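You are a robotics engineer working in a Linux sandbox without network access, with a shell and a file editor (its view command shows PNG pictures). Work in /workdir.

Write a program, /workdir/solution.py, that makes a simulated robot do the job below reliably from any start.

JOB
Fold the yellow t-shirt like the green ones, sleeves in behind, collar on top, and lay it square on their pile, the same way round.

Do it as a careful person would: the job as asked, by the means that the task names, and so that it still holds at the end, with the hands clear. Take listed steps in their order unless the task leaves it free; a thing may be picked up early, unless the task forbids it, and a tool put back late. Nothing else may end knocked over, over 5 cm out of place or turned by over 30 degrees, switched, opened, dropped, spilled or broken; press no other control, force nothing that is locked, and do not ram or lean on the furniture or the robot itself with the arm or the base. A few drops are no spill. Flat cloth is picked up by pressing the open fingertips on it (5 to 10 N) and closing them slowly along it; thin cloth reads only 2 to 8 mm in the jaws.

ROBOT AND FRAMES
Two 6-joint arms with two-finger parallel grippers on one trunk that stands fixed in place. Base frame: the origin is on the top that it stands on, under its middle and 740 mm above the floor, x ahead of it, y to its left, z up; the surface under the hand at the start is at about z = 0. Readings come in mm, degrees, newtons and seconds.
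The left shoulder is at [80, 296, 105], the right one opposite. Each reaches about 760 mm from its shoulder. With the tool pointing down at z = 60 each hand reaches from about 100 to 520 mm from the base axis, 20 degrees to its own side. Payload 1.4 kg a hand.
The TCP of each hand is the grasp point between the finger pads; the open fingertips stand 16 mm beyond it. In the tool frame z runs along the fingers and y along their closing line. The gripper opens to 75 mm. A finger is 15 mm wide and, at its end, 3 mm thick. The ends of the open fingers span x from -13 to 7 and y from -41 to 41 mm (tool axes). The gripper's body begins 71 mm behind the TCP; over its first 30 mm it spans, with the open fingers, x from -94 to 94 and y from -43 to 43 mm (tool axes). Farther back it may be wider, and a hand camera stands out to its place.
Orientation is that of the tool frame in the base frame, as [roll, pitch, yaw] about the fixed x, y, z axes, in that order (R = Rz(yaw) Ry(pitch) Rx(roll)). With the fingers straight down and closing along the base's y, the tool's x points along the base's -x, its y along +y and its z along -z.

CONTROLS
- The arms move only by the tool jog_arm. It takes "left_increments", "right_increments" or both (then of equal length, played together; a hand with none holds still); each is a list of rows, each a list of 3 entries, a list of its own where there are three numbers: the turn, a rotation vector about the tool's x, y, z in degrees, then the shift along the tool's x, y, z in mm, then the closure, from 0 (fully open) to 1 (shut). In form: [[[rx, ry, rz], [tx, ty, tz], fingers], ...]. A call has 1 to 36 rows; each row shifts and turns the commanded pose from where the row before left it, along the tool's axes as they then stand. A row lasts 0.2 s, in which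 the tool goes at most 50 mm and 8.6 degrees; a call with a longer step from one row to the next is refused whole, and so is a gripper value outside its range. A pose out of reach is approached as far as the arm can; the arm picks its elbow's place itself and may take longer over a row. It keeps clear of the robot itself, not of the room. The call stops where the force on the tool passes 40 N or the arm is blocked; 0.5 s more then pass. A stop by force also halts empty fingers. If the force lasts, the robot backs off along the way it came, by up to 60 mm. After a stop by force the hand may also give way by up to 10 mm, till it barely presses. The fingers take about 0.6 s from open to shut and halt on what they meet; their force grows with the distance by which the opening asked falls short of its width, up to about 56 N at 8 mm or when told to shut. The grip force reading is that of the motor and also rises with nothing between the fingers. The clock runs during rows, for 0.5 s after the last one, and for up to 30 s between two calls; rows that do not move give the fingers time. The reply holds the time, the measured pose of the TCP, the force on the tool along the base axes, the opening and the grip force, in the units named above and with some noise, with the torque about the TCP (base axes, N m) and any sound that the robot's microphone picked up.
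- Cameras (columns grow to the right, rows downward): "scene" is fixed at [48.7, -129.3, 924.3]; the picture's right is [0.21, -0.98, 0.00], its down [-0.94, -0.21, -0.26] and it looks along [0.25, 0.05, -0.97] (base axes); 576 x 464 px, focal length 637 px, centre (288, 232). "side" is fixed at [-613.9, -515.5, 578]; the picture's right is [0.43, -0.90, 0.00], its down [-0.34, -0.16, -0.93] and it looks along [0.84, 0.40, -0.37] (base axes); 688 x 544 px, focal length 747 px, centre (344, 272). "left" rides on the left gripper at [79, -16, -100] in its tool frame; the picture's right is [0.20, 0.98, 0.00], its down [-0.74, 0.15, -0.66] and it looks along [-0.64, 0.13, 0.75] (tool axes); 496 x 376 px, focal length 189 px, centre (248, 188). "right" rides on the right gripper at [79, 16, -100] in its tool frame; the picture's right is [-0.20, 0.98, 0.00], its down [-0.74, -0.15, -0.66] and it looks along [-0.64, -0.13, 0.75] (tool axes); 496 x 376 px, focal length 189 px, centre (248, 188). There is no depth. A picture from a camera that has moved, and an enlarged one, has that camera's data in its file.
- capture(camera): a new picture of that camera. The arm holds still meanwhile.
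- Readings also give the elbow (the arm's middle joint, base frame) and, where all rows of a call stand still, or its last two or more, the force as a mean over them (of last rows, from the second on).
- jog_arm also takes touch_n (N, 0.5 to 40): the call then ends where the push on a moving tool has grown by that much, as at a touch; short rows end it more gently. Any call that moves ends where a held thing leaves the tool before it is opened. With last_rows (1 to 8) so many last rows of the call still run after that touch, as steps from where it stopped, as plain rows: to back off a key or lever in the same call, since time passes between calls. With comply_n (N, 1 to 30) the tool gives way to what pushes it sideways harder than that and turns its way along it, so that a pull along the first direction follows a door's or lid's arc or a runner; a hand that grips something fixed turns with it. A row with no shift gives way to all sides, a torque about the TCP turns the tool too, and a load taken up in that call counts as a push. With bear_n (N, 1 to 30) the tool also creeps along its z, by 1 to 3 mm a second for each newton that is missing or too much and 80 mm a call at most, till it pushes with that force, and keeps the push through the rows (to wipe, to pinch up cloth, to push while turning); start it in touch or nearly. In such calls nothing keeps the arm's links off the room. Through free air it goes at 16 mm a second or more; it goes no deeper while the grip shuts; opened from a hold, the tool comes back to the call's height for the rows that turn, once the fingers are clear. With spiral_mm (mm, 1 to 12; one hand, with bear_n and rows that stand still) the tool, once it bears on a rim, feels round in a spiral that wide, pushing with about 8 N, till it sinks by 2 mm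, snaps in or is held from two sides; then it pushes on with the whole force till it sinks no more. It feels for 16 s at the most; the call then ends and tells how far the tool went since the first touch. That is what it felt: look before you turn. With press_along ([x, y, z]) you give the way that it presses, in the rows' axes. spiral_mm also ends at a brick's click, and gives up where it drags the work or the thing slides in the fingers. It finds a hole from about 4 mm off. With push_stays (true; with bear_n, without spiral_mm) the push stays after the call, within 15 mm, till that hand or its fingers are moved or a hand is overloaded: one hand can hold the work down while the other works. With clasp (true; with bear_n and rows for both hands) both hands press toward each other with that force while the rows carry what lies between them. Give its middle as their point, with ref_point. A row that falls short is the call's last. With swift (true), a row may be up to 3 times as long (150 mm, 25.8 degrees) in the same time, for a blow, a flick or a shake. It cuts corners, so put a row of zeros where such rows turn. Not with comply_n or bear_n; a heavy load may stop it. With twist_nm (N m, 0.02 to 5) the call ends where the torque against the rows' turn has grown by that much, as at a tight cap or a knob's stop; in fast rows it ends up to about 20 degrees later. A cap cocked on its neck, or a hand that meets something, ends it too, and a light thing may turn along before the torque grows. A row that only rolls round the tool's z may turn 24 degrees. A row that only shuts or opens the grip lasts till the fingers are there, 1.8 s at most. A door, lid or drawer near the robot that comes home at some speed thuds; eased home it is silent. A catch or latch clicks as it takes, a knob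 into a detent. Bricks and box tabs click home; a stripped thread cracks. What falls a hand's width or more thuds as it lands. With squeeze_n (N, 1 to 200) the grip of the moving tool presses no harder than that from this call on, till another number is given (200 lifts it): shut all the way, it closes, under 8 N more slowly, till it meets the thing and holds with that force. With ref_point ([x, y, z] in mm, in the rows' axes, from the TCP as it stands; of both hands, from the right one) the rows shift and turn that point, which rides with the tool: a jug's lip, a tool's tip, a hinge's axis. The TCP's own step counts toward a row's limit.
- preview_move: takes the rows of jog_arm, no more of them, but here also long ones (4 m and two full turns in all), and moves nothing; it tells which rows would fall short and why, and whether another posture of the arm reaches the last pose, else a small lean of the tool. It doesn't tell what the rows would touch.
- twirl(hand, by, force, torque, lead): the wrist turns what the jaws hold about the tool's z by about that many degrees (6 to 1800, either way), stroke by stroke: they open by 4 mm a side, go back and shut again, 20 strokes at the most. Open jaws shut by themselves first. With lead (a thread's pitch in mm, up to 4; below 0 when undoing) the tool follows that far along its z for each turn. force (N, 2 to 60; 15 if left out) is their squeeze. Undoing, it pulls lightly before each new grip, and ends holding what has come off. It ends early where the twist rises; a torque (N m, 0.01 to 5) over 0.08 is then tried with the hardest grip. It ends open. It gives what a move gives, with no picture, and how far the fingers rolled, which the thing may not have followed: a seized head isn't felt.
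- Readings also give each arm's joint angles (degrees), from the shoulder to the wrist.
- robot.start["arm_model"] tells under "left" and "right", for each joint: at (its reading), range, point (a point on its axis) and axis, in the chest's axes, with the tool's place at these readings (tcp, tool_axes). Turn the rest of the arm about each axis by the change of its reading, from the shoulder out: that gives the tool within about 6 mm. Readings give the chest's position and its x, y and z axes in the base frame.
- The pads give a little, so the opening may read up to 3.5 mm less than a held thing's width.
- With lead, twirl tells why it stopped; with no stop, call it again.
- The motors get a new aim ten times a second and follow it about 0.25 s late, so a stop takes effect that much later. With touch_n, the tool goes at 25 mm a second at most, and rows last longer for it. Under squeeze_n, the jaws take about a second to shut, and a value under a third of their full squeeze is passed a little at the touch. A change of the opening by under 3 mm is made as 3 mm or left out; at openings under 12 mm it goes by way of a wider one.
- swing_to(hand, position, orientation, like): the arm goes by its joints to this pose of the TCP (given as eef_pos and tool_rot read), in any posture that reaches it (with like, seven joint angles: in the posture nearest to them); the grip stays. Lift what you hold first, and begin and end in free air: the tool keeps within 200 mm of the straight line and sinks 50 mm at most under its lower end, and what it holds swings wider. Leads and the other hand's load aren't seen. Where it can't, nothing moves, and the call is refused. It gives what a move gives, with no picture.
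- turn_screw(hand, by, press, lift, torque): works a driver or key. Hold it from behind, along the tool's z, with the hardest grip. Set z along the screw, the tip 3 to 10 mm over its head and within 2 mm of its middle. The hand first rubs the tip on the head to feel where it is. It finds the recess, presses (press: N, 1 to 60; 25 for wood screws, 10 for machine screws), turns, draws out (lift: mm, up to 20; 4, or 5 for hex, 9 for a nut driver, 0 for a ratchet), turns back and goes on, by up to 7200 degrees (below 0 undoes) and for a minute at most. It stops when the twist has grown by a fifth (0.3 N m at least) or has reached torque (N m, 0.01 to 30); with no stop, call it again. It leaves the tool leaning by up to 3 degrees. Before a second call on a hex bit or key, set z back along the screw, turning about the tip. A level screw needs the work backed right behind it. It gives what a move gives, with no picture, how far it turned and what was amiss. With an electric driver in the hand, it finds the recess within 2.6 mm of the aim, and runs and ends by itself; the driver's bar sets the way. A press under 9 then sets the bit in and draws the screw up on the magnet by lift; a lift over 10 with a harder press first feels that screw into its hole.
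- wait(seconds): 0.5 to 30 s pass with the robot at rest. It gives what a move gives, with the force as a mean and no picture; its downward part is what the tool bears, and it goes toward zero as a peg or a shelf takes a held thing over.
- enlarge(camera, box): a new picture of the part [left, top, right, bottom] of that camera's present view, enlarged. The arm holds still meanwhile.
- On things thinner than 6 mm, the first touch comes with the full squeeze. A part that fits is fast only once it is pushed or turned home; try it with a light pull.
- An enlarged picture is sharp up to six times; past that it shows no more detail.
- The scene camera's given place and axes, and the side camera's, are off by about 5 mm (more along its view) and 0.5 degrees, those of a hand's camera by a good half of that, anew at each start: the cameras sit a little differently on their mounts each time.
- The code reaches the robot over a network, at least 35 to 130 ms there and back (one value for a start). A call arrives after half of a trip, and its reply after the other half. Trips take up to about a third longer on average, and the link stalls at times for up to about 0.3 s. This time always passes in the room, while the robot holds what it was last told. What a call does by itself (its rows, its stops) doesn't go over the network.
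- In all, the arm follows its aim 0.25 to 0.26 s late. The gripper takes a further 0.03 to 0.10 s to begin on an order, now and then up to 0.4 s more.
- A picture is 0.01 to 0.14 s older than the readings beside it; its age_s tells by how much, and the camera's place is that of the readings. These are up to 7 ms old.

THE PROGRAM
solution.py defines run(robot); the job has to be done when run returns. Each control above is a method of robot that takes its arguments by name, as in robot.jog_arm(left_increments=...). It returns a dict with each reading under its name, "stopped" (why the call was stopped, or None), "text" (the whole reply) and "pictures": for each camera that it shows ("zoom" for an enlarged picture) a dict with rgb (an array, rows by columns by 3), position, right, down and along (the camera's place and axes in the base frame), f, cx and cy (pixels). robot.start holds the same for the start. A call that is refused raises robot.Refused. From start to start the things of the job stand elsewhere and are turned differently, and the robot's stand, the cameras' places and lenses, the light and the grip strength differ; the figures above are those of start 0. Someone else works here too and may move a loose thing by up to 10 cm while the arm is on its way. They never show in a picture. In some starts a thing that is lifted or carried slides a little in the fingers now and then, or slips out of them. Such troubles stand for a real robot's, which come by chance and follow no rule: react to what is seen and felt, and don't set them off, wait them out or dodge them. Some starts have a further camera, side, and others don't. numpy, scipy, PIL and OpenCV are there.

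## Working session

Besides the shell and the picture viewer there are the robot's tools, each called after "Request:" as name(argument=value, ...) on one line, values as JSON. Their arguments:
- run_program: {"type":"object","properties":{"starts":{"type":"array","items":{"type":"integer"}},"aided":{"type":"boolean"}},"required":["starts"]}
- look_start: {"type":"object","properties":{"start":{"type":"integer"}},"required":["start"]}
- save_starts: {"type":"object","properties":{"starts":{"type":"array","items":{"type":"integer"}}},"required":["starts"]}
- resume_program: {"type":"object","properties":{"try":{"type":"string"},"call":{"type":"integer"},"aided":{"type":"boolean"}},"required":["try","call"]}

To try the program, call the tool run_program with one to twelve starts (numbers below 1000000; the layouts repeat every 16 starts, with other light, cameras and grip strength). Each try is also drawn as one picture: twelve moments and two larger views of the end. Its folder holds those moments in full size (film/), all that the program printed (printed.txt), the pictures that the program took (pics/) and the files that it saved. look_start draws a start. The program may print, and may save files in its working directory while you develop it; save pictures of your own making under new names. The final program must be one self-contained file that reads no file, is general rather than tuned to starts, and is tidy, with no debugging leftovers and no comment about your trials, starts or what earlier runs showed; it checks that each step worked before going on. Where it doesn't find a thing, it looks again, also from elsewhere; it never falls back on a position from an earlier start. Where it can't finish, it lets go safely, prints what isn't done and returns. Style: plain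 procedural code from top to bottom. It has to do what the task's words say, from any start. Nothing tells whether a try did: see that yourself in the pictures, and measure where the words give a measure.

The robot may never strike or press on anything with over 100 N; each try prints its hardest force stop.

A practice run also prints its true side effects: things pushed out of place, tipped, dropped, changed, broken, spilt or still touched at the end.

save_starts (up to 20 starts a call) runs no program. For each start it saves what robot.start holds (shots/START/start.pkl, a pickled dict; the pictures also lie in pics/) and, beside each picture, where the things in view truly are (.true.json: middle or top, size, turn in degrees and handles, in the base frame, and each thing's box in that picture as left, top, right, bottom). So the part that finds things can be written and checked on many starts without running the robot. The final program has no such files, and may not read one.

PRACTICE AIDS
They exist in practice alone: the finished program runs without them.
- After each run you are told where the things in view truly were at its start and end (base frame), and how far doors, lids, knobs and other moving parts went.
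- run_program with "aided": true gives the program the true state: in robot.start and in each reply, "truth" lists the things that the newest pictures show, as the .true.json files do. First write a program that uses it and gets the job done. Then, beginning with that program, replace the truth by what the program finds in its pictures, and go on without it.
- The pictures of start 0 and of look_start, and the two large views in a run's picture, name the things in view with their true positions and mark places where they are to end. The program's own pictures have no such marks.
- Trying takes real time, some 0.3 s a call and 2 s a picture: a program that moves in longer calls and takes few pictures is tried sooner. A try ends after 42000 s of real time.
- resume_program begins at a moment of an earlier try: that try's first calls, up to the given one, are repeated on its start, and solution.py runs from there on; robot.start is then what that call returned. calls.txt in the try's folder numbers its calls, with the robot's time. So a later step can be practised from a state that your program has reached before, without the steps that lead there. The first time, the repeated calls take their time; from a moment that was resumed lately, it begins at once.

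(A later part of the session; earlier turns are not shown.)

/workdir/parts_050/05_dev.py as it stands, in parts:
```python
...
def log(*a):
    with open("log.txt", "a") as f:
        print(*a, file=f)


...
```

```bash
cd /workdir && cat parts/70_stack.py parts/80_job.py
```

```text
# ---------------------------------------------------------------- onto the pile
# The folded shirt is hung by the corners of its collar's end and laid on the pile, crease first.

CORNER = 80.0
SET_BACK = {"left": 8.0, "right": 17.0}
STRETCH = {"left": np.array([-1.0, 13.0]), "right": np.array([1.0, -21.0])}
SIDE_SEEN = 7.0


def view_of(xy, aside=(0.0, 0.0), radius=165.0):
    """The pose from which the right hand's camera sees all round a place, as nearly from above it, or so far aside, as it can."""
    steps = np.arange(-200.0, 201.0, 40.0)
    over = xy + aside
    ranges = (over[0] + steps, over[1] + steps, np.arange(230.0, 451.0, 55.0), np.arange(15.0, 76.0, 15.0), np.arange(-45.0, 46.0, 15.0),
              np.arange(-105.0, 106.0, 35.0), (opening(14.0),))
    poses = np.stack(np.meshgrid(*ranges, indexing="ij"), -1).reshape(-1, 7)
    axes, lens = axes_of("right", poses), room["right lens"]
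    rim = np.array([[*(xy + radius * toward(a)), PILE_TOP] for a in np.arange(0.0, 360.0, 30.0)])
    pixels, depth = project(lens, (rim - poses[:, None, :3]) @ axes)
    column, row = np.abs(pixels[..., 0] - lens["cx"]), pixels[..., 1] - lens["cy"]
    seen = (depth > 50.0) & (column < lens["cx"] - 20.0) & (row > 15.0 - lens["cy"]) & (row < np.minimum(1.3 * column - 55.0, 70.0))
    sight = poses[:, :3] + axes @ lens["position"] - [*over, PILE_TOP]
    cost = 25.0 * (~seen).sum(1) + np.degrees(np.arccos(sight[:, 2] / np.linalg.norm(sight, axis=1)))
    poses = poses[np.argsort(cost + 0.02 * np.abs(poses[:, 5]) + 0.05 * np.abs(poses[:, 4]))[:10000]]
    return poses[np.argmax(slack("right", poses) >= 4.0)]


def look_from(robot, pose):
    """A picture of the right hand's camera from a pose."""
    move(robot, {"right": route_to("right", pose, 150.0)}, speed=300.0, rest=2)
    reply = robot.capture(camera="right")
    told(reply)  # DEV
    return reply["pictures"]["right"]


def set_right(robot, middle, axis):
    """The pile's middle as the right hand finds it from close above the right corner of its crease, or None."""
    to_middle, found = PILE_CORNER @ frame_of(axis), None
    axes = Rot.from_euler("z", heading(axis) - 90.0, degrees=True).as_matrix() @ DOWN
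    for _ in range(3):
        pose = pose_of("right", np.array([*(middle - 0.5 * to_middle), PILE_TOP + 50.0]), axes, opening(14.0))
        corner = pile_corner(look_from(robot, tipped("right", pose, -to_middle, 25.0)), measured("right")[:3], axis)
        log("  corner", corner is not None and (frame_of(axis) @ (corner + to_middle - middle)).round())  # DEV
        if corner is None or np.linalg.norm(corner + to_middle - middle) > 100.0:
            break
        found, guess, middle = corner + to_middle, middle, corner + to_middle
        if np.linalg.norm(found - guess) < 30.0:
            break
    return found


def find_pile(robot, *guesses):
    """The pile, with the pose from which it was seen from above."""
    for guess in guesses + (spot(590.0, 60.0), spot(600.0, -130.0), spot(600.0, 250.0), spot(400.0, 100.0)):
        for _ in range(3):
            pose = view_of(guess)
            picture, tips = look_from(robot, pose), measured("right")[:3]
            pile = pile_in(picture, tips)
            if pile is None:
                break
            if pile["sure"] and np.linalg.norm(pile["middle"] - guess) < 70.0:
                closer = pile_in(picture, tips, set_right(robot, pile["middle"], pile["axis"]))
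                return {**(closer if closer["sure"] else pile), "view": pose}
            guess = pile["middle"]
    raise Unfinished("the pile of green t-shirts can't be seen")


def holds_at(hand, seam, point, axis, slant):
    """Poses that hold a corner of the collar's end while the shirt trails from it at a slant; and their costs.

    seam is the line, in the tool's axes, along which the cloth leaves the fingers; it may bend about this line."""
    poses = np.array([[*point, tilt, lean, 0.0, 1.0] for tilt in np.arange(-20.0, 111.0, 4.0) for lean in np.arange(-12.0, 61.0, 4.0)])
    down, inward = -np.array([*toward(slant)[1] * axis, toward(slant)[0]]), np.array([*-SIDE[hand] * left_of(axis), 0.0])
    ahead, along = frame_of(toward(CORNER)) @ [down, inward]
    seen = along @ axes_of(hand, poses)
    poses[:, 5] = np.clip(wrap(np.degrees(np.arctan2(seen[:, 1], seen[:, 0])) - heading(seam)), -135.0, 25.0)
    poses = np.vstack([changed(np.zeros(7), spin=roll) + poses for roll in (0.0, 15.0, 30.0)])
    axes = axes_of(hand, poses)
    off = axes @ seam - along
    cost = (off ** 2).sum(1) - axes[:, :, 2] @ (0.5 * ahead - {"left": 0.3, "right": 1.6}[hand] * UP)
    cost -= 3.0 * np.minimum(slack(hand, poses) - 1.0, 0.0)
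    best = np.argsort(cost)[np.arange(30) ** 2]
    return poses[best], cost[best]


def best_pair(left, right):
    """Of poses with costs for the left hand and for the right, the best two that keep the arms apart."""
    i, j = np.indices((len(left[0]), len(right[0]))).reshape(2, -1)
    best = np.argmin(left[1][i] + right[1][j] - 0.1 * np.minimum(arms_apart(left[0][i], right[0][j]) - 32.0, 0.0))
    return {"left": left[0][i[best]], "right": right[0][j[best]]}


def laying_routes(held, box, pile):
    """Routes that hang the folded shirt from its collar's end, and lay it on the pile, crease first.

    The crease is set down a little beyond its place and drawn there, so that the shirt lies taut."""
    axis, middle = pile["axis"], pile["middle"] + 6.0 * left_of(pile["axis"])
    places = {h: frame_of(box["axis"]) @ (hold[:2] - box["middle"]) + STRETCH[h] for h, hold in held.items()}
    length = 0.5 * (box["size"][0] + places["left"][0] + places["right"][0])
    longer = 0.5 * (places["left"][0] - places["right"][0])
    farthest = max(reach("left", middle + (places["left"] - [back, 0.0]) @ frame_of(axis)) for back in (0.0, length))
    beyond = np.array([-12.0, 7.0]) @ frame_of(axis)
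    middle = middle - np.clip(farthest - 780.0, 0.0, 14.0) * toward(facing("left", middle))
    turn, low, high = wrap(heading(axis) - heading(box["axis"])), PILE_TOP + 30.0, PILE_TOP + length + 25.0
    ways = corner_ways(box["axis"], CORNER)
    seams = {h: -SIDE[h] * left_of(ways[h]) @ axes_of(h, hold)[0, :2] for h, hold in held.items()}

    def step(at, way, back, z, slant):
        choices = []
        for hand, side in SIDE.items():
            up, ahead = side * longer * (toward(slant) - [0.0, 1.0])
            xy = at + (places[hand] + [ahead - back, 0.0]) @ frame_of(way)
            choices.append(holds_at(hand, seams[hand], [*xy, max(z + up, low + 0.45 * droop_of(hand, xy))], way, slant))
        return best_pair(*choices)

    pairs = [{h: changed(hold, z=24.0) for h, hold in held.items()}, step(box["middle"], box["axis"], 35.0, 100.0, 45.0),
             step(box["middle"], box["axis"], 120.0, 175.0, 0.0)]
    pairs += [step((1.0 - s) * box["middle"] + s * (middle + beyond), toward(heading(box["axis"]) + s * turn), back, high, 0.0)
              for s, back in ((0.0, 150.0), (0.5, 150.0), (1.0, length + 6.0))]
    pairs += [step(middle + share * beyond, axis, share * length, low + rise * (high - low), slant)
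              for share, rise, slant in ((1.01, 0.82, 0.0), (0.57, 0.52, 25.0), (0.19, 0.16, 60.0), (0.0, 0.0, 80.0))]
    return {h: [pair[h] for pair in pairs] for h in SIDE}


def take_pack(robot, pack, farther):
    """Pinches the folded shirt at the two corners where its shoulders lie on its hem. Returns the holds, or None.

    With the hands leaned outward, their outer fingers scoop up the lowest layer too."""
    axis, ways = pack["axis"], corner_ways(pack["axis"], CORNER)
    frame, grips, depths = {"hem": pack["middle"], "axis": axis}, {}, {}
    for hand, side in SIDE.items():
        hem = frame_of(axis) @ (pack["hems"][hand] - pack["middle"])
        station = np.clip(hem[0], 0.5 * pack["size"][0] - 68.0, 0.5 * pack["size"][0] - 35.0) - SET_BACK[hand] - farther
        edge = side_edge(pack, frame, side, [station])[0]
        depths[hand] = np.clip(edge - side * hem[1] + 32.0, 36.0, 48.0)
        grip = grips_for({hand: (places_on(frame, station, side * edge) - depths[hand] * ways[hand], heading(ways[hand]), 0.0)}, 2.0)
        if grip is None:
            return None
        grips[hand] = [tipped(hand, grip[hand], ways[hand], 16.0)]
        log("  holds", hand, hem.round(), round(station), round(edge))  # DEV
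    grips = {h: route[0] for h, route in leaned_apart(grips, 30.0).items()}
    held = take_hold(robot, grips, {h: -way for h, way in ways.items()}, depths, max(depths.values()) + 16.0, 4.0, -8.0 * axis)
    return held and {h: hold for h, (hold, _) in held.items()}


def lift_pack(robot, pack, pile):
    """Raises the folded shirt by its collar's end. Returns the rest of its way to the pile, or None.

    If its hem stays behind on the table, the shoulders are laid back on it and it is taken anew."""
    for farther in (0.0, 10.0, 20.0):
        held = take_pack(robot, pack, farther)
        routes = held and laying_routes(held, pack, pile)
        if held and carry(robot, {h: route[:3] for h, route in routes.items()}, 200.0):
            seen = shirt_in(scene_picture(robot), least=0.05)
            behind = seen and ((seen["points"] - 0.5 * (held["left"] + held["right"])[:2]) @ pack["axis"]).max()
            show("  raised"); log("  left behind", behind)  # DEV
            if seen is None or behind < 4.0:
                return {h: route[3:] for h, route in routes.items()}
            lows = {h: changed(hold, z=32.0, tilt=routes[h][1][3]) for h, hold in held.items()}
            set_down(robot, {h: [routes[h][1], changed(low, z=50.0), low] for h, low in lows.items()}, 150.0)
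            let_go(robot, {h: 22.0 * way for h, way in corner_ways(pack["axis"], CORNER).items()})
        shirt = look(robot)
        pack = {**pack, **shirt, **box_of(shirt, pack["axis"])}
        boxed(pack)  # DEV
        if not is_neat(pack):
            break
    return None


def lay_on_pile(robot, pack, pile):
    """Carries the folded shirt to the pile and lays it down there. False if the hands lose it or get no hold."""
    routes = lift_pack(robot, pack, pile)
    if routes is None or not carry(robot, {h: route[:3] for h, route in routes.items()}, 200.0, rest=1):
        return False
    show("  hung"); peek(robot)  # DEV
    if heading(pile["axis"]) > 70:  # DEV
        for k in (3, 4): carry(robot, {h: route[k:k + 1] for h, route in routes.items()}, 150.0); show("  step"); peek(robot)  # DEV
        routes = {h: r[2:] for h, r in routes.items()}  # DEV
    if not set_down(robot, {h: route[3:] for h, route in routes.items()}, 150.0):
        return False
    show("  laid"); peek(robot)  # DEV
    away = {"left": -40.0 * toward(facing("left", aim["left"])), "right": 14.0 * corner_ways(pile["axis"], CORNER)["right"]}
    let_go(robot, away, gap=28.0, stay=True)
    let_go(robot, hands=["left"])
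    return True


def shirt_on(robot, pile):
    """The yellow shirt with its box, and how far the green shows beyond that, as seen from above the pile; or None."""
    picture = drooped(look_from(robot, pile["view"]), measured("right")[:3], pile["droop"])
    shirt = shirt_in(picture, PILE_TOP + 16.0)
    if shirt is None:
        return None
    box, (colours, shown) = box_of(shirt, pile["axis"]), sample(picture, GRID, PILE_TOP)
    green = GRID[ndimage.binary_opening(np.logical_and(*green_mask(colours, shown & on_table(GRID))))]
    beyond = (np.abs((green - box["middle"]) @ frame_of(box["axis"]).T) - 0.5 * box["size"]).max(1)
    return {**shirt, **box, "green": np.sort(np.append(np.zeros(80), beyond[beyond < 140.0]))[-80]}


def sticks_out(robot, pile):
    """Whether anything of the shirt hangs out on the pile's right side, which the view from above hides."""
    frame = frame_of(pile["axis"])
    view = view_of(pile["middle"] + np.array([0.0, -70.0]) @ frame, np.array([-60.0, -160.0]) @ frame, 120.0)
    shirt = shirt_in(look_from(robot, view), PILE_TOP + 16.0)
    if shirt is None:
        return False
    stations = np.arange(-140.0, 141.0, 4.0)
    edge = -edges_along(shirt["points"], pile["middle"], pile["axis"], stations)[:, 0]
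    stations, edge = stations[np.isfinite(edge)], edge[np.isfinite(edge)]
    slope = np.clip(np.median((edge[15:] - edge[:-15]) / 60.0), -0.2, 0.2)
    bulge = edge - slope * stations - np.median(edge - slope * stations)
    log("SIDEVIEW", round(bulge.max()), round(np.median(edge)), bulge[::3].round().astype(int).tolist())  # DEV
    return bulge.max() > 17.0


def fault_of(shirt, pile, margin=0.0):
    """What is wrong with the way the shirt lies on the pile, or None. A margin loosens the limits by so many mm."""
    if shirt is None or np.linalg.norm(shirt["middle"] - pile["middle"]) > 100.0:
        return "the t-shirt is not on the pile"
    edges = np.percentile((shirt["points"] - pile["middle"]) @ frame_of(pile["axis"]).T, [0.1, 99.9], axis=0)
    turn = wrap(heading(shirt["axis"]) - heading(pile["axis"]))
    to_collar = frame_of(shirt["axis"]) @ (shirt["middle"] - shirt["print"].mean(0)) if face_up(shirt) else np.zeros(2)
    boxed(shirt); log("FINAL", edges.mean(0).round(), round(turn), shirt["size"].round(), (edges[1] - edges[0]).round(), "green", round(shirt["green"]), to_collar.round())  # DEV
    if to_collar[0] < 10.0 or abs(turn) > 20.0:
        return "the t-shirt is not the same way round as the others"
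    if (shirt["size"] < FOLDED - [23.0, 16.0] - margin).any() or (edges[1] - edges[0] > FOLDED + [23.0, 23.0 + SIDE_SEEN] + margin).any():
        return "the t-shirt is not folded to the size of the others"
    if shirt["fill"] < 0.86 or shirt["out"] > 15.0 + margin or abs(to_collar[1]) > 22.0 + margin or shirt["wrinkles"] > 0.041 + 0.001 * margin:
        return "the t-shirt is not folded neatly"
    if (np.abs(np.abs(edges) - 0.5 * FOLDED) > 25.0 + margin).any() or abs(turn) > 8.0 + 0.4 * margin or shirt["green"] > 27.0 + 0.4 * margin:
        return "the t-shirt does not lie square on the pile"
    return None


def take_off(robot, shirt, pile):
    """Lifts the shirt off the pile, as far as it lies on it, and draws it out on the table."""
    local = (shirt["points"] - pile["middle"]) @ frame_of(pile["axis"]).T
    inside = ndimage.binary_erosion(shirt["mask"], iterations=10)[shirt["mask"]]
    above = inside & (np.abs(local) < 0.5 * FOLDED - 35.0).all(1)
    if above.any():
        xy = shirt["points"][above][np.argmax(local[above] @ [1.0, 1.0])]
        grips = grips_for({"right": (xy, facing("right", xy) + 90.0, 45.0)}, PILE_TOP + 10.0)
        if take_hold(robot, grips, {"right": -pile["axis"]}) and carry(robot, {"right": [held_at("right", xy, 400.0)]}, 200.0):
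            draw_out(robot)


def bring_near(robot):
    """Finds the pile and, if the left hand can't reach over it, slides it nearer. Returns it as it stands then."""
    pile = room["pile"] = find_pile(robot, *([room["pile"]["middle"]] if "pile" in room else []))
    room.setdefault("home", pile)
    for _ in range(3):
        if left_reach(pile["middle"], pile["axis"]) > FAR:
            log("STEP", step_nearer(pile).round())  # DEV
            room["pile"] = {**pile, "middle": slide_pile(robot, pile["middle"], pile["axis"], step_nearer(pile), 5.0)}
            pile = room["pile"] = find_pile(robot, room["pile"]["middle"])
    let_go(robot)
    return pile


def from_home():
    return np.linalg.norm(room["pile"]["middle"] - room["home"]["middle"]) if "home" in room else 0.0


def put_back(robot, shirt):
    """Slides the pile back to where it stood. A shirt that lies neatly on it shows where it gets to, and is returned as seen there."""
    home = room["home"]
    for tolerance in (24.0, 36.0, 42.0):
        if from_home() < tolerance:
            break
        pile, middle, before = room["pile"], room["pile"]["middle"], shirt
        for step in steps_home(pile, home["middle"])[1]:
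            log("STEP", step.round())  # DEV
            middle = slide_pile(robot, middle, pile["axis"], step, 20.0)
        room["pile"] = {**home, "middle": middle, "axis": pile["axis"]}
        shirt = before and shirt_on(robot, room["pile"])
        if shirt:
            room["pile"]["middle"] = pile["middle"] + shirt["middle"] - before["middle"]
            room["pile"]["axis"] = toward(heading(pile["axis"]) + heading(shirt["axis"]) - heading(before["axis"]))
        log("BACK", last["time"], (room["pile"]["middle"] - home["middle"]).round())  # DEV
    return shirt


def stack_up(robot, pack):
    """Puts the folded shirt on the pile, and the pile back in its place if it lies well.

    Returns the shirt as it is seen then, and what is wrong with it."""
    pile = bring_near(robot)
    if not lay_on_pile(robot, pack, pile):
        let_go(robot)
    shirt = shirt_on(robot, pile)
    fault = fault_of(shirt, pile)
    if shirt and sticks_out(robot, pile):
        fault = fault or "a part of the t-shirt sticks out"
    if ONCE: room["home"] = room["pile"]  # DEV
    if fault is None:
        shirt = put_back(robot, shirt)
        fault = fault_of(shirt, room["pile"], 12.0)
    return shirt, fault


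# ---------------------------------------------------------------- the job

def get_ready(robot):
    """Takes in how the arms and the cameras stand, and clears the view of the table."""
    last.update(robot.start)
    for hand in SIDE:
        aim[hand] = measured(hand)
    pictures = robot.start["pictures"]
    room["scene error"] = scene_error(pictures["scene"])
    room["side"] = pictures.get("side")  # DEV
    axes, picture = axes_of("right", aim["right"])[0], pictures["right"]
    room["right lens"] = {**picture, "position": (np.asarray(picture["position"], float) - aim["right"][:3]) @ axes,
                          **{k: np.asarray(picture[k], float) @ axes for k in ("right", "down", "along")}}
    let_go(robot)


def do_job(robot):
    """Spreads, folds and stacks the shirt; begins again from the table while the result is not neat."""
    fault = "the t-shirt is not folded"
    while last["time"] < PATIENCE:
        pack = fold_up(robot, *spread_out(robot))
        if pack is None:
            log("BAD FOLD", last["time"])  # DEV
            if ONCE: return  # DEV
            continue
        shirt, fault = stack_up(robot, pack)
        log("FAULT", last["time"], fault)  # DEV
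        if AGAIN and not room.get("again"): room["again"] = fault = "again"  # DEV
        if ONCE and fault: return print("DEV", fault)  # DEV
        if fault is None:
            return
        if last["time"] > PATIENCE - 250.0:
            break
        if shirt:
            take_off(robot, shirt, room["pile"])
        if not holds("right"):
            let_go(robot)
    raise Unfinished(fault)


def run(robot):
    get_ready(robot)
    try:
        do_job(robot)
        print("The t-shirt lies folded on the pile.")
    except Unfinished as why:
        log("UNFINISHED", why)  # DEV
        print("Not done:", why)
        let_go(robot)
        if "home" in room:
            put_back(robot, None)
    if from_home() > 48.0:
        print("Not done: the pile is not back in its place")
    let_go(robot)
```

```bash
cd /workdir && ls runs | tail -30; cat hg.py; for d in runs/051*262* runs/051*294*; do echo $d; grep -A200 "BOX" $d/log.txt | grep -v "^    " | cut -c1-260 | tail -52; done
```

```text
049_start179
049_start180
049_start181
049_start182
049_start183
049_start184
049_start185
049_start188
049_start190
049_start191
050_start224
050_start226
050_start227
050_start228
050_start229
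050_start230
050_start231
050_start232
050_start233
050_start236
050_start238
050_start239
051_start240
051_start242
051_start244
051_start246
051_start249
051_start262
051_start278
051_start294
# hg.py BATCH k[:n]...: pack, pinch views, raised, hung, laid
from pk import *
def rows(d):
    T=[float(l.split()[1]) for l in open(d+'/calls.txt') if 'capture' in l or 'enlarge' in l]
    P=list(zip(T,[f for f in sorted(glob.glob(d+'/pics/*.png')) if '/000_' not in f]))
    def at(t,cam,after=False):
        c=[(abs(a-t),f) for a,f in P if f.endswith(cam+'.png') and (not after or a>=t-0.05)]
        return min(c)[1] if c and min(c)[0]<3 else None
    L=open(d+'/log.txt').read().split('\n'); out=[]; cur=None
    for l in L:
        if l.startswith('BOX'): box=float(l.split()[1])
        if l.startswith('PILE'): x=[float(v) for v in l.split('[')[1].split(']')[0].split()]
        if l.startswith('  holds left'): cur={'pack':at(box,'scene')}; out.append(cur)
        if cur is None: continue
        if l.startswith('  raised'): cur['raised']=at(float(l.split()[1]),'scene')
        for k in ('hung','laid'):
            if l.startswith('  '+k):
                t=float(l.split()[1])
                for c in ('zoom','right','left'): cur[k+c]=at(t,c,True)
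        if l.startswith('BOX') and 'laidright' in cur and 'v' not in cur: cur['v']=(at(box,'right'),x)
    return out
if __name__=='__main__':
    keys=['pack','raised','hungzoom','hungleft','hungright','laidzoom','laidleft','laidright','v']; size=220; ims=[]
    if sys.argv[2].startswith('-'): keys=[keys[int(c)] for c in sys.argv.pop(2)[1:]]; size=min(2000//len(keys),400)
    for a in sys.argv[2:]:
        k,*n=a.split(':'); d=f'runs/{sys.argv[1]}_start{k}'
        for i,r in enumerate(rows(d)):
            if n and str(i) not in n: continue
            for key in keys:
                f=r.get(key)
                if f is None: im=np.zeros((size,size,3),np.uint8)
                elif key=='v': im=overlay(d[5:],os.path.basename(f[0])[:3],f[1],size)
                elif key=='pack': im=tt(load(f),50,380,70,400,330/size)
                elif key=='raised': im=tt(load(f),0,450,0,450,450/size)
                else: im=cv2.resize(cv2.imread(f) if 'zoom' in key else cv2.imread(f)[:330,60:436],(size,size),interpolation=cv2.INTER_AREA)
                im=im[:size,:size].copy()
                if key!='v': cv2.putText(im,f'{k}:{i} {key}',(3,16),0,0.5,(0,0,255),2)
                ims.append(im)
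    cv2.imwrite('v/a.png',grid(ims,len(keys)))
runs/051_start262
BOX 126.3 [334.  61.] 38 [220. 181.] 0.98 10 24
   truth [[[364,112,17],[398,88,12],[387,43,11],[361,33,23]],[424,114,9],0.27,39,[[305,-76,16],[462,68,11],[374,181,8],[196,65,14]]]
PILE 130.7 [ 529.  -375.8   80.8   -0.6    2.8   18. ] 1.7 True
   truth [[[364,112,17],[398,88,12],[387,43,11],[361,33,23]],[424,114,9],0.27,39,[[305,-76,16],[462,68,11],[374,181,8],[196,65,14]]]
  corner [ -6. -20.]
PILE 133.5 [ 547.1 -384.4   81.1   -2.6   -1.5   -4.5] 2.4 True
STEP [-59. 116.]
  felt 137.4 r [629,-538,24,42,-9,41] e[-3,12,11] gap 54.2
  slid 124 of 130 front 16 lead -36 [ 563. -402.   23.]
   truth [[[364,112,17],[398,88,12],[387,43,11],[361,33,23]],[424,114,9],0.27,39,[[305,-76,16],[462,68,11],[374,181,8],[196,65,14]]]
   green [483.0, -266.0, 31.0] 78.0 0
   green [488.0, -280.0, 10.0] 78.0 0
PILE 149.8 [ 509.6 -288.1   80.    -0.9   -2.6   -9. ] 2.3 True
   truth [[[364,112,17],[398,88,12],[387,43,11],[361,33,23]],[424,114,9],0.27,39,[[305,-76,16],[462,68,11],[374,181,8],[196,65,14]]]
  corner [ 5. 18.]
PILE 152.6 [ 492.9 -280.1   79.7    0.2   -0.1   -2.5] 2.7 True
  holds left [36. 90.] 34 89
  holds right [ 54. -80.] 37 89
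  hover 158.7 l [303,154,23,12,-6,-62] e[-6,8,1] gap 56.7 r [412,21,38,15,15,3] e[0,-4,10] gap 56.1
  edge left -1.5 [312. 149.   9.]
  edge right 4.5 [412.  22.  11.]
  edge left 9.5 [318. 139.  10.]
  edge right 12.5 [404.  27.  11.]
  pinch 165.0 l [333,107,8,17,-8,-63] e[5,-3,16] gap 7.1 r [391,48,10,18,16,3] e[12,1,23] gap 4.3
ARMS 21.0 0 15 [[331, 114, 25, 16, -7, -63], [383, 46, 25, 16, 16, 2]]
   truth [[[273,36,161],[241,96,56],[333,-6,32],[304,-4,99]],[318,36,156],0.13,220,[[177,37,37],[316,-71,141],[348,-29,177],[244,98,16]]]
  raised 169.0 l [226,44,165,71,4,-3] e[-2,-5,-10] gap 6.8 r [302,-43,160,30,52,-54] e[0,2,-15] gap 4.0
  left behind -39.44500683941551
  hung 172.6 l [405,-390,215,97,6,-8] e[3,4,10] gap 6.8 r [518,-416,207,35,51,-61] e[-1,-1,1] gap 4.0
   truth [[[438,-376,207],[413,-339,59],[528,-390,69],[483,-387,144]],[479,-354,207],0.12,261,[[371,-403,71],[484,-457,83],[570,-390,195],[406,-335,67]]]
   truth [[[438,-376,207],[411,-339,58],[526,-392,69],[482,-386,144]],[478,-353,207],0.12,261,[[371,-405,71],[483,-458,84],[569,-389,196],[404,-335,65]]]
  step 173.8 l [400,-390,200,94,11,-7] e[-3,0,19] gap 6.8 r [520,-415,195,34,51,-63] e[0,-4,14] gap 4.0
   truth [[[436,-373,189],[416,-346,44],[536,-396,58],[482,-384,127]],[478,-350,192],0.12,244,[[375,-404,63],[488,-457,71],[570,-390,185],[409,-340,51]]]
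   truth [[[437,-373,187],[413,-347,44],[535,-396,57],[484,-384,125]],[478,-350,189],0.12,242,[[375,-404,60],[489,-456,70],[570,-390,185],[406,-342,51]]]
  step 175.5 l [418,-332,116,76,34,-32] e[0,-8,-25] gap 6.8 r [534,-341,149,22,45,-78] e[-1,4,8] gap 4.0
   truth [[[461,-311,94],[404,-341,43],[563,-372,38],[498,-370,60]],[504,-286,91],0.19,170,[[382,-424,20],[553,-419,41],[587,-315,149],[432,-285,150]]]
   truth [[[461,-310,94],[403,-341,43],[563,-372,38],[498,-370,59]],[505,-286,91],0.2,170,[[382,-424,20],[553,-419,41],[587,-316,149],[432,-284,150]]]
  laid 178.9 l [442,-230,66,51,33,-100] e[-1,-2,-16] gap 6.8 r [553,-261,81,10,13,-85] e[-9,4,7] gap 4.0
   truth [[[469,-224,43],[404,-315,43],[568,-367,36],[504,-299,43]],[523,-216,43],0.26,98,[[374,-347,59],[526,-399,48],[602,-236,69],[439,-166,60]]]
   green [483.0, -265.0, 31.0] 78.0 0
   truth [[[469,-224,43],[404,-315,43],[568,-367,36],[504,-299,43]],[523,-215,43],0.26,98,[[374,-347,59],[526,-399,48],[602,-236,69],[439,-166,60]]]
   truth [[[470,-226,43],[404,-316,43],[565,-366,32],[504,-299,43]],[524,-215,43],0.27,96,[[373,-348,57],[526,-399,46],[602,-228,46],[447,-162,53]]]
BOX 188.3 [ 501. -299.] 70 [204. 189.] 0.95 8 36
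FINAL [-12.  -8.] -10 [204. 189.] [227. 202.] green 20 [ 8. 13.]
   truth [[[470,-226,43],[404,-316,43],[565,-366,32],[504,-299,43]],[524,-215,43],0.27,96,[[373,-348,57],[526,-399,46],[602,-228,46],[447,-162,53]]]
SIDEVIEW 5 104 [-80, -39, -29, -17, -11, -3, 1, 3, 3, 3, 5, 3, 1, 3, 5, 3, -1, -23, -113, -145, -168]
FAULT 191.0 the t-shirt is not the same way round as the others
runs/051_start294
BOX 140.6 [333.  61.] 34 [220. 172.] 0.97 10 38
   truth [[[381,117,10],[396,93,12],[369,-8,11],[315,71,9]],[422,114,8],0.26,46,[[292,-71,23],[449,78,32],[379,176,32],[196,74,13]]]
PILE 145.0 [ 520.9 -379.1   81.2   -0.6    4.    21.3] 1.9 True
   truth [[[381,117,10],[396,93,12],[369,-8,11],[315,71,9]],[422,114,8],0.26,46,[[292,-71,23],[449,78,32],[379,176,32],[196,74,13]]]
  corner [ -2. -23.]
PILE 147.7 [ 542.8 -384.2   80.8   -2.    -0.9   -1.1] 2.7 True
STEP [-59. 116.]
  felt 151.6 r [620,-537,22,38,-9,41] e[-5,12,10] gap 54.4
  slid 126 of 130 front 16 lead -36 [ 558. -400.   22.]
   truth [[[381,117,10],[396,93,12],[369,-8,11],[315,71,9]],[422,114,8],0.26,46,[[292,-71,23],[449,78,32],[379,176,32],[196,74,13]]]
   green [484.0, -262.0, 31.0] 75.0 0
   green [488.0, -276.0, 10.0] 75.0 0
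PILE 164.3 [ 517.  -284.2   77.3   -1.9   -3.8  -16.2] 2.2 True
   truth [[[381,117,10],[396,93,12],[369,-8,11],[315,71,9]],[422,114,8],0.26,46,[[292,-71,23],[449,78,32],[379,176,32],[196,74,13]]]
  corner [ 4. 29.]
PILE 166.9 [ 490.  -273.9   76.8   -0.4    0.3   -2.4] 3.0 True
  holds left [49. 83.] 41 83
  holds right [ 59. -81.] 42 82
  hover 172.8 l [313,152,24,11,-8,-57] e[-11,9,2] gap 51.4 r [409,21,38,17,18,8] e[0,-6,10] gap 51.4
  edge left 5.5 [328. 144.   8.]
  edge right 4.5 [413.  25.  13.]
  pinch 176.9 l [343,113,9,16,-9,-58] e[5,-3,18] gap 5.0 r [402,46,9,20,19,8] e[15,0,21] gap 2.7
  hover 179.2 r [393,28,27,16,21,9] e[-7,3,0] gap 58.2
  edge right 13.5 [396.  28.  15.]
  pinch 182.6 r [392,42,9,20,20,9] e[12,2,20] gap 2.3
   truth [[[283,54,168],[283,104,2],[335,32,20],[257,37,93]],[300,54,162],0.13,216,[[294,-57,36],[356,-6,143],[287,115,8],[168,65,34]]]
  raised 186.8 l [225,57,169,71,0,-3] e[-3,-4,-9] gap 4.6 r [294,-34,155,25,51,-59] e[2,0,-16] gap 2.3
  left behind -10.671675224658822
  hung 190.4 l [389,-379,222,93,17,-7] e[-2,3,10] gap 4.6 r [501,-407,202,39,55,-59] e[-1,1,-2] gap 2.3
   truth [[[426,-350,218],[348,-312,16],[489,-365,44],[432,-395,143]],[433,-342,209],0.13,265,[[348,-396,71],[492,-421,150],[527,-351,132],[344,-305,23]]]
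   truth [[[425,-350,218],[348,-312,16],[489,-365,44],[432,-394,143]],[433,-341,209],0.13,265,[[348,-395,70],[492,-420,150],[527,-351,132],[344,-306,23]]]
  step 191.5 l [390,-378,210,91,17,-7] e[-2,0,23] gap 4.6 r [499,-403,189,37,55,-61] e[-3,0,9] gap 2.3
   truth [[[426,-350,207],[351,-309,13],[489,-364,42],[431,-394,131]],[434,-341,197],0.13,254,[[348,-389,59],[489,-422,138],[528,-351,119],[347,-303,20]]]
   truth [[[426,-350,207],[351,-309,13],[489,-364,42],[431,-393,131]],[434,-341,197],0.13,254,[[348,-388,59],[490,-422,138],[528,-351,118],[347,-303,20]]]
  step 193.3 l [408,-322,121,71,34,-35] e[-2,-11,-24] gap 4.6 r [522,-334,146,19,41,-81] e[1,5,7] gap 2.1
   truth [[[455,-285,95],[363,-309,2],[488,-364,42],[441,-367,75]],[466,-281,90],0.18,159,[[362,-415,30],[555,-350,59],[506,-273,70],[341,-320,12]]]
   truth [[[456,-285,95],[363,-309,2],[488,-364,42],[441,-367,75]],[465,-280,90],0.18,159,[[362,-415,30],[555,-350,59],[505,-273,70],[341,-320,12]]]
  laid 196.7 l [439,-213,68,50,30,-98] e[-4,-2,-14] gap 4.6 r [541,-254,88,9,17,-82] e[0,5,15] gap 2.1
   truth [[[496,-205,46],[369,-303,2],[487,-364,46],[460,-278,64]],[497,-215,47],0.22,97,[[339,-331,26],[522,-364,56],[569,-283,59],[440,-153,80]]]
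   truth [[[496,-205,46],[369,-303,2],[487,-364,46],[460,-278,64]],[497,-215,47],0.22,97,[[339,-331,26],[523,-364,56],[569,-283,58],[439,-153,80]]]
   truth [[[496,-205,46],[369,-303,2],[487,-364,44],[461,-279,62]],[498,-215,47],0.23,98,[[339,-331,25],[522,-365,54],[569,-273,60],[449,-145,62]]]
BOX 205.7 [ 480. -294.] 55 [203. 190.] 0.87 10 44
FINAL [-3. 15.] -22 [203. 190.] [228. 221.] green 31 [-4. 17.]
   truth [[[496,-205,46],[369,-303,2],[487,-364,44],[461,-279,62]],[498,-215,47],0.23,98,[[339,-331,25],[522,-365,54],[569,-273,60],[449,-145,62]]]
SIDEVIEW 23 71 [-85, -61, -36, -10, -1, 9, 18, 21, 21, 22, 23, 19, 11, 3, -10, -63, -77, -81]
FAULT 208.5 the t-shirt is not the same way round as the others
```

```bash
cd /workdir && cat > gp.py <<'E'
import sys,glob,re,json
for b in sys.argv[1:]:
  for d in sorted(glob.glob(f'runs/{b}_start*')):
    try: L=open(d+'/log.txt').read().split('\n')
    except: continue
    k=int(d.split('start')[1]); cur=None
    for i,l in enumerate(L):
        if l.startswith('  holds left'): cur={'h':[l[13:]],'p':[]}
        if cur is None: continue
        if l.startswith('  holds right'): cur['h'].append(l[14:])
        if l.startswith('  pinch') and 'r' not in cur: cur['p'].append('/'.join(re.findall(r'([lr]) \[.*?gap ([\d.]+)',l)[j][0]+re.findall(r'([lr]) \[.*?gap ([\d.]+)',l)[j][1] for j in range(len(re.findall(r'gap',l)))))
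        if l.startswith('  raised'):
            cur['r']=re.findall(r'gap ([\d.]+)',l)
            t=[x for x in L[i-2:i] if 'truth' in x]
            cur['z']=[c[2] for c in json.loads(t[-1].split('truth ')[1].replace('None','null'))[0]] if t else None
        if l.startswith('  left behind'):
            v=l.split()[-1]; cur['b']=round(float(v)) if v!='None' else None
            if cur['b'] is not None and cur['b']>=4: print(b,k,k%16,cur['p'],cur['r'],cur['b'],cur['z'],'RELAID')
        if l.startswith('FINAL') and 'f' not in cur: cur['f']=l[6:]
        if l.startswith('FAULT') and 'b' in cur:
            print(b,k,k%16,cur['p'],cur['r'],cur['b'],cur['z'],' '.join(l.split()[2:])[-22:],'|',re.sub(r'\.?\s+',' ',cur.get('f',''))); cur=None
E
python gp.py 046 047 048 049 050 051
```

```text
047 134 6 ['l5.3', 'r7.4'] ['4.7', '7.1'] -49 [190, 169, 114, 143] ay round as the others | [-51 -7.] 6 [166 210.] green 72
047 134 6 ['l7.4', 'r3.1', 'r6.5'] ['6.5', '6.2'] -42 [167, 167, 127, 125] None | [ -5 -16.] 3 [223 201.] green 0
047 144 0 ['l6.8', 'r4.7'] ['6.2', '4.3'] -47 [166, 150, 85, 59] None | [14 -9.] 1 [217 198.] green 11
047 144 0 ['l6.8', 'r6.5'] ['6.2', '5.3'] -31 [181, 13, 118, 87] None | [3 7.] -1 [229 212.] green 0
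047 145 1 ['l6.5', 'r6.8'] ['5.1', '6.1'] -51 [165, 146, 118, 137]  beside the yellow one | [ 5 -18.] -2 [216 197.] green 11
047 145 1 ['l6.5', 'r4.4'] ['4.8', '3.7'] -52 [151, 153, 101, 125] None | [ 4 -4.] -3 [216 202.] green 18
047 146 2 ['l4.7', 'r0.0', 'r7.3'] ['4.5', '6.8'] -16 [156, 161, 119, 71] None | [ 3 -6.] 1 [222 208.] green 0
047 147 3 ['l7.4', 'r0.0', 'r8.2'] ['6.6', '7.8'] -43 [183, 181, 110, 102] None | [15 -2.] 0 [216 207.] green 13
047 147 3 ['l6.6', 'r4.2'] ['5.1', '3.8'] -22 [154, 29, 156, 106] the size of the others | [-6 0.] -6 [243 216.] green 0
047 149 5 ['l4.4', 'r4.8'] ['4.0', '4.4'] -26 [178, 166, 107, 94] None | [-3 -5.] 1 [217 203.] green 0
047 150 6 ['l6.3', 'r6.9'] ['5.0', '6.6'] -17 [147, 154, 81, 103] the size of the others | [ -1 -20.] 0 [207 208.] green 4
047 151 7 ['l4.8', 'r3.3'] ['4.6', '3.2'] -30 [170, 43, 34, 111] None | [-8 15.] -6 [232 188.] green 0
047 154 10 ['l6.6', 'r3.9'] ['6.2', '3.3'] -44 [186, 149, 104, 142] None | [-1 -2.] -3 [216 194.] green 0
047 154 10 ['l6.0', 'r0.0', 'r2.8'] ['5.0', '2.4'] -36 [177, 149, 102, 88] ay round as the others | [-17 9.] -12 [194 200.] green 26
047 155 11 ['l7.3', 'r4.8'] ['6.9', '3.1'] -53 [181, 35, 77, 122] lie square on the pile | [-5 2.] -13 [240 211.] green 0
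047 155 11 ['l7.8', 'r4.6'] ['7.1', '4.1'] -53 [188, 154, 125, 137] None | [ 0 -12.] 5 [217 201.] green 0
047 157 13 ['l7.0', 'r6.7'] ['6.7', '6.7'] -26 [168, 182, 133, 122] None | [-6 -4.] 2 [216 201.] green 0
048 160 0 ['l4.5/r7.0'] ['4.2', '6.6'] -49 [174, 139, 93, 108] None | [ 2 -10.] 3 [219 201.] green 2
048 163 3 ['l6.3/r6.3'] ['6.3', '5.9'] -5 [173, 157, 127, 92] irt is not on the pile | 
048 165 5 ['l7.0/r4.2'] ['6.6', '4.0'] -27 [181, 154, 133, 124] None | [-4 11.] 7 [216 196.] green 0
048 166 6 ['l6.2/r0.0', 'r1.6'] ['6.0', '1.6'] -12 [159, 138, 108, 107] the size of the others | [-19 -2.] -16 [190 212.] green 34
048 169 9 ['l5.4/r6.8'] ['5.0', '6.5'] -31 [138, 149, 135, 111] the t-shirt sticks out | [6 1.] 0 [222 211.] green 4
048 172 12 ['l2.9/r6.7', 'l5.8'] ['5.2', '6.1'] -37 [185, 159, 118, 112] ay round as the others | [ -8 -18.] 12 [209 192.] green 22
048 173 13 ['l5.0/r5.1'] ['4.6', '4.8'] -14 [35, 116, 128, 88] the size of the others | [-8 3.] 1 [206 214.] green 0
048 174 14 ['l6.7/r2.7', 'r4.8'] ['6.1', '2.9'] -25 [172, 154, 119, 98] lie square on the pile | [5 9.] 10 [211 199.] green 11
048 175 15 ['l5.9/r6.3'] ['4.4', '4.8'] -27 [174, 172, 117, 102] None | [-3 5.] 1 [213 203.] green 0
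049 176 0 ['l5.5/r6.0'] ['4.8', '5.1'] -8 [2, 137, 90, 67] the size of the others | [ -8 -13.] 3 [236 230.] green 0
049 179 3 ['l6.8/r8.5'] ['4.0', '8.2'] -31 [162, 163, 99, 130] None | [ 2 -3.] -7 [212 213.] green 5
049 180 4 ['l6.0/r7.2'] ['5.8', '6.5'] 2 [177, 142, 163, 113] the size of the others | [1 5.] -1 [232 224.] green 0
049 181 5 ['l4.2/r6.7'] ['3.9', '6.4'] -58 [202, 177, 125, 105] the size of the others | [-6 10.] 5 [218 215.] green 0
049 182 6 ['l4.8/r7.5'] ['4.4', '7.0'] -6 [41, 152, 149, 100] the size of the others | [ 2 -25.] -4 [211 204.] green 13
049 183 7 ['l8.8/r7.0'] ['7.9', '6.6'] -30 [188, 143, 121, 134] None | [-2 -5.] -1 [215 195.] green 0
049 184 8 ['l4.6/r6.9'] ['4.0', '6.5'] -37 [54, 143, 143, 98] ay round as the others | [-10 -2.] -1 [199 190.] green 7
049 185 9 ['l8.0/r8.0'] ['6.7', '7.0'] -38 [186, 189, 114, 116] None | [ 9 -10.] -4 [213 201.] green 12
049 188 12 ['l6.3/r8.2'] ['4.6', '7.6'] -46 [197, 157, 118, 110] the size of the others | [-7 2.] -2 [206 185.] green 0
049 191 15 ['l4.2/r6.1'] ['4.2', '3.8'] -33 [160, 165, 149, 122] None | [-3 12.] 3 [222 211.] green 0
050 224 0 ['l4.4/r6.6'] ['4.2', '6.4'] -39 [189, 150, 128, 89] t is not folded neatly | [ 3 -14.] 3 [215 194.] [223 203.] green 16 [29 23.]
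050 227 3 ['l6.4/r1.9', 'r6.4'] ['5.4', '5.4'] -35 [170, 140, 117, 97] None | [-6 12.] 2 [214 180.] [219 184.] green 0 [24 17.]
050 229 5 ['l4.0/r5.9'] ['4.0', '5.0'] -25 [181, 158, 148, 112] None | [ 2 -6.] 4 [209 184.] [218 192.] green 4 [16 9.]
050 230 6 ['l5.1/r7.0'] ['4.6', '4.1'] -34 [77, 130, 113, 95] the size of the others | [-11 -25.] -8 [203 207.] [227 212.] green 12 [23 6.]
050 231 7 ['l7.7/r6.7'] ['6.4', '4.5'] -10 [174, 146, 128, 124] None | [ 5 -6.] -1 [218 182.] [224 186.] green 6 [24 9.]
050 232 8 ['l7.9/r4.8'] ['7.7', '4.6'] -26 [183, 167, 120, 71] None | [0 7.] 1 [206 173.] [211 177.] green 0 [21 -5.]
050 238 14 ['l5.3/r7.8'] ['5.3', '7.6'] -1 [2, 133, 116, 133] the size of the others | [-8 21.] 11 [232 227.] [243 248.] green 0 [20 11.]
050 239 15 ['l4.1/r7.4'] ['4.1', '4.4'] -21 [178, 160, 134, 92] None | [-2 8.] 1 [222 187.] [226 191.] green 0 [26 11.]
051 240 0 ['l4.1/r7.1'] ['4.1', '6.9'] -15 [175, 157, 112, 119] None | [ 6 -11.] -4 [225 200.] [233 213.] green 4 [39 -5.]
051 262 6 ['l7.1/r4.3'] ['6.8', '4.0'] -39 [161, 56, 32, 99] ay round as the others | [-12 -8.] -10 [204 189.] [227 202.] green 20 [ 8 13.]
051 294 6 ['l5.0/r2.7', 'r2.3'] ['4.6', '2.3'] -11 [168, 2, 20, 93] ay round as the others | [-3 15.] -22 [203 190.] [228 221.] green 31 [-4 17.]
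```

```bash
cd /workdir && python - <<'E'
import glob,re,numpy as np
for d in sorted(glob.glob('runs/0[3-5]*')):
    try: L=open(d+'/log.txt').read().split('\n')
    except: continue
    prev=None; slid=False; t=0
    for l in L:
        if 'slid' in l: slid=True
        m=re.match(r'\s+green \[(.*?)\] (\S+) (\S+)',l)
        if m:
            c=np.array([float(v) for v in m.group(1).split(',')])
            if c[2]>20:
                if prev is not None and np.linalg.norm(c-prev)>12 and not slid: print(d,prev,c,m.group(2),m.group(3))
                prev=c; slid=False
E
ls runs/051_start240; cat runs/051_start240/printed.txt; cat sm.py
```

```text
runs/031_start65 [ 397. -492.   31.] [ 397. -300.   31.] 62.0 0
runs/031_start65 [ 397. -300.   31.] [ 395. -349.   31.] 60.0 0
runs/031_start67 [ 450. -426.   31.] [ 451. -378.   31.] 21.0 0
runs/031_start67 [ 450. -370.   31.] [ 464. -426.   31.] 15.0 0
runs/031_start70 [ 525. -378.   31.] [ 503. -207.   31.] 83.0 0
runs/031_start70 [ 503. -207.   31.] [ 525. -372.   31.] 88.0 0
runs/031_start71 [ 406. -432.   31.] [ 414. -337.   31.] 55.0 0
runs/031_start73 [ 524. -372.   31.] [ 516. -299.   31.] 17.0 0
runs/031_start73 [ 516. -299.   31.] [ 534. -366.   31.] 17.0 0
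runs/031_start74 [ 470. -387.   31.] [ 465. -317.   31.] 61.0 0
runs/031_start74 [ 465. -307.   31.] [ 478. -391.   31.] 68.0 0
runs/031_start75 [ 469. -441.   31.] [ 469. -320.   31.] 49.0 0
runs/031_start75 [ 469. -316.   31.] [ 461. -401.   31.] 40.0 0
runs/031_start77 [ 450. -528.   31.] [ 384. -349.   31.] 52.0 0
runs/031_start77 [ 383. -348.   31.] [ 494. -456.   31.] 50.0 0
runs/032_start65 [ 397. -492.   31.] [ 370. -331.   31.] 62.0 0
runs/032_start65 [ 370. -331.   31.] [ 395. -495.   31.] 57.0 0
runs/032_start67 [ 450. -426.   31.] [ 425. -363.   31.] 20.0 0
runs/032_start67 [ 425. -363.   31.] [ 455. -432.   31.] 19.0 0
runs/032_start70 [ 525. -378.   31.] [ 481. -236.   31.] 72.0 0
runs/032_start70 [ 481. -236.   31.] [ 518. -389.   31.] 56.0 0
runs/032_start71 [ 406. -432.   31.] [ 395. -336.   31.] 61.0 0
runs/032_start71 [ 395. -336.   31.] [ 393. -433.   31.] 48.0 0
runs/032_start73 [ 524. -372.   31.] [ 496. -291.   31.] 21.0 0
runs/032_start73 [ 496. -291.   31.] [ 525. -357.   31.] 21.0 0
runs/032_start74 [ 470. -387.   31.] [ 461. -297.   31.] 62.0 0
runs/032_start74 [ 461. -297.   31.] [ 475. -390.   31.] 58.0 0
runs/032_start75 [ 469. -441.   31.] [ 465. -312.   31.] 50.0 0
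runs/032_start75 [ 465. -312.   31.] [ 458. -450.   31.] 43.0 0
runs/032_start77 [ 450. -528.   31.] [ 474. -334.   31.] 42.0 0
runs/032_start77 [ 474. -334.   31.] [ 441. -519.   31.] 32.0 0
runs/032_start79 [ 479. -364.   31.] [ 476. -330.   31.] 49.0 0
runs/032_start79 [ 476. -330.   31.] [ 487. -364.   31.] 44.0 0
runs/036_start80 [ 449. -400.   31.] [ 446. -380.   31.] 38.0 0
runs/036_start81 [ 390. -370.   31.] [ 383. -356.   31.] 59.0 0
runs/036_start86 [ 491. -276.   31.] [ 477. -234.   31.] 73.0 0
runs/036_start86 [ 567. -327.   35.] [ 575. -278.   28.] 18.0 8
runs/038_start99 [ 450. -426.   31.] [ 447. -413.   31.] 24.0 0
runs/039_start113 [ 383. -345.   31.] [ 384. -357.   31.] 55.0 0
runs/047_start150 [ 486. -263.   31.] [ 488. -278.   31.] 72.0 0
calls.txt
film
film.png
log.txt
pics
printed.txt
solution.py
The t-shirt lies folded on the pile.
import glob,re,sys
for d in sorted(glob.glob(f'runs/{sys.argv[1]}_*')):
    s=[]; prev=None
    for l in open(d+'/log.txt'):
        if l==prev: continue
        m=re.match(r"LOOK ([\d.]+) area (\d+) print (\d+) (.*)",l)
        if m:
            la=re.findall(r"'(\w+)'",m.group(4))
            s.append(f"{la[-1][0] if len(la)>1 else '|'}{m.group(2)}{'U' if int(m.group(3))>75 else ''}@{float(m.group(1)):.0f}")
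        elif l.startswith('BOX') and 'hung' not in ''.join(s[-1:]) and not (s and s[-1].startswith(('F','OFF','BACK'))): s.append('B'+re.sub(r'\.?\s+',' ',l.split(']',1)[1].strip()).replace('.]',']').replace(' ',','))
        elif l.startswith('FINAL'):
            t='F'+re.sub(r'\.?\s+',',',l[6:].strip()).replace('.]',']').replace('[,','[')
            if t not in s[-2:]: s.append(t)
        elif l.startswith(('BAD','NO GRIP','STOP','OFF','BACK','ARMS','REACH','ANCHOR')): s.append(l.split()[0])
        elif l.startswith('FAULT'): s.append('«'+l.strip()[6:].replace('the t-shirt ','')[:28]+'»')
        elif l.startswith('  left behind'): s.append('lb'+l.split()[-1][:3])
        elif l.startswith('  hung'): s.append('hung')
    print(d[-3:],' '.join(s))
```

```bash
cd /workdir && python - <<'E'
import glob,re,numpy as np
for d in sorted(glob.glob('runs/04[4-9]*')+glob.glob('runs/05*')):
    try: L=open(d+'/log.txt').read().split('\n')
    except: continue
    s=[]
    for l in L:
        if l.startswith('  drawn'): s.append('<'+l.split()[-1]+'>')
        m=re.match(r"LOOK ([\d.]+) area (\d+) print (\d+) (.*)",l)
        if m:
            la=re.findall(r"'(\w+)'",m.group(4))
            s.append(f"{la[-1][0] if len(la)>1 else '|'}{m.group(2)}{'U' if int(m.group(3))>75 else ''}@{float(m.group(1)):.0f}")
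    if any(x[0]=='<' for x in s): print(d[5:].replace('_start',' '),' '.join(s))
E
```

```text
044 129 |30@3 d77@36 e69@65 e94U@93 h88U@113 <434> d65@146 e96@166 h138U@190 s98U@218 e77@252 <380> <446>
044 131 |31@3 d67@47 e69@67 e69@102 <369> <396> <431> d61U@185 e51@211 <400> <432> d54@258 <439> d107@296
044 132 |31@2 d108@40 h136@60 |57@203 <403> <435> d65@243 e113U@274 e84U@302
044 134 |30@3 d103@33 h130@52 e119@74 h122@94 h124@114 e110@141 e112U@162 e94@187 h117@212 <424> d111@242 h121U@262 s96U@284
044 136 |31@3 d78@36 e82U@61 e50U@86 d50U@100 <409> <323> <407> d49@173 <425> d80U@216 e93@237 h132@257
044 137 |30@2 d101@38 h135@57 <6.9>
047 134 |30@3 d102@41 h135@60 |46@237 <363> <413> d54@270 <417> d53@302 <437> d96U@346 e101@378 h132@398
047 144 |30@2 d101@34 h135@54 |36@184 <344> <445> d95U@226 e114U@260 h138U@280 t95@305 e102@334 h132@354
047 145 |31@3 d110@34 h127@55 h137@76 |44@276 <367> <413> d58@318 <376> <442> d77U@373 e91@398 h137@418
047 146 |30@3 d100@33 h141@53 |47@213 <370> <437> d64@246 e73@266 e102U@286 e84@307 <420> d84@339 e94@367 h127U@386 t106@405 h122@424 h120@444 e112@475 h129@495 |46U@565 <288> <418>
047 147 |30@2 d99@40 h131@59 |37@201 <332> <430> d104@246 h129U@265 t104@289 e112@318 h133@338 |46@465 <383> <376> <409> d58@526 <436> d92@567 e118@600 h134@620
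047 148 |30@2 d39@47 <438> d62@84 h122@104 h131@123 |47U@204 <339> <473> d89@266 e105U@297 h127U@317 t105@335 h107@354 h107@374 e82@406 <302> <471> d96@451 e95@475 h131U@495 t97@519 e119@554 h130@573
047 149 |30@3 d98@35 h139@55 |42@202 <366> <406> <442> d100@275 h139U@294 t91@321 e88@348 e102@377 h108U@397 t37@424 <334> <448> d100@494 e109@522 h133U@542 t100@568 h128@588 e122@620
047 150 |30@3 d103@34 h131@54 |50U@206 <405> <359> <408> d64@276 e91U@298 e115U@319 e98@354 h107@375 h135@395 e106@416 h135@436
047 151 |31@2 d99@33 h138@52 |47@252 <432> d48@270 <438> d70@302 e96U@326 e90@353 h102@377 h96@397 e126@420 h108U@439 t38@465 <392> <390> <398> d52@547 <429> d84@585 e100@605
047 154 |30@2 d97@35 h138@56 |50@236 <387> <428> d57U@271 <432> d108@311 h137@332 |37@493 <248> <377> <427> d102@554 h138@575
047 155 |30@2 d89@36 h135@56 |43@204 <365> <469> d68@236 e89@262 h122@282 h124@302 e113@330 h134@350
047 157 |30@3 d100@49 h129@70 |44@259 <420> d72U@279 e82@313 h95U@333 e78U@366 h118U@386 t126@403 h126@424 h125@444 e104@473 h129@493
048 162 |30@3 d84@38 e86U@58 e103U@91 e94@112 e90@145 h130U@165 t85@190 <426> d71@222 e87@248
048 163 |30@2 d99@41 h135@61 |37U@175 <269> <433> d105U@232 h135U@252
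048 164 |30@2 d56@19 <427> d73@62 e99@102 h131U@122 t95@138 h123@158 h125@178 e103@205 h103@205 h103@205 <461> d73@235
048 166 |30@3 d112@38 h133@59 |40@221 <266> <439>
048 168 |30@3 d88@35 h128@56 |43U@131 <423> d101@164 h124@184 h141@204
048 169 |30@2 d98U@35 e91@62 h130@81 |40@213 <369> <471> d73@245
048 172 |30@2 d99@34 h138@55 |44@204 <369> <435> d102@250
048 173 |31@3 d101@33 h132@54 |43@220 <371> <459> d63@251
048 174 |30@2 d97@48 h133@69 |46@217 <388> <448>
049 185 |30@2 d52@21 <322> <469> d103@73 h133@94
050 233 |31@2 d48@21 <391> <462> d87@69 e99@92 h127@112
051 242 |31@3 d48@41 <455> d94@72 h137U@92 <421> <405> <387> d92@182
051 249 |31@2 d57@19 <423> <431> d71@75 e53@94 <418> <441> d79@144
```

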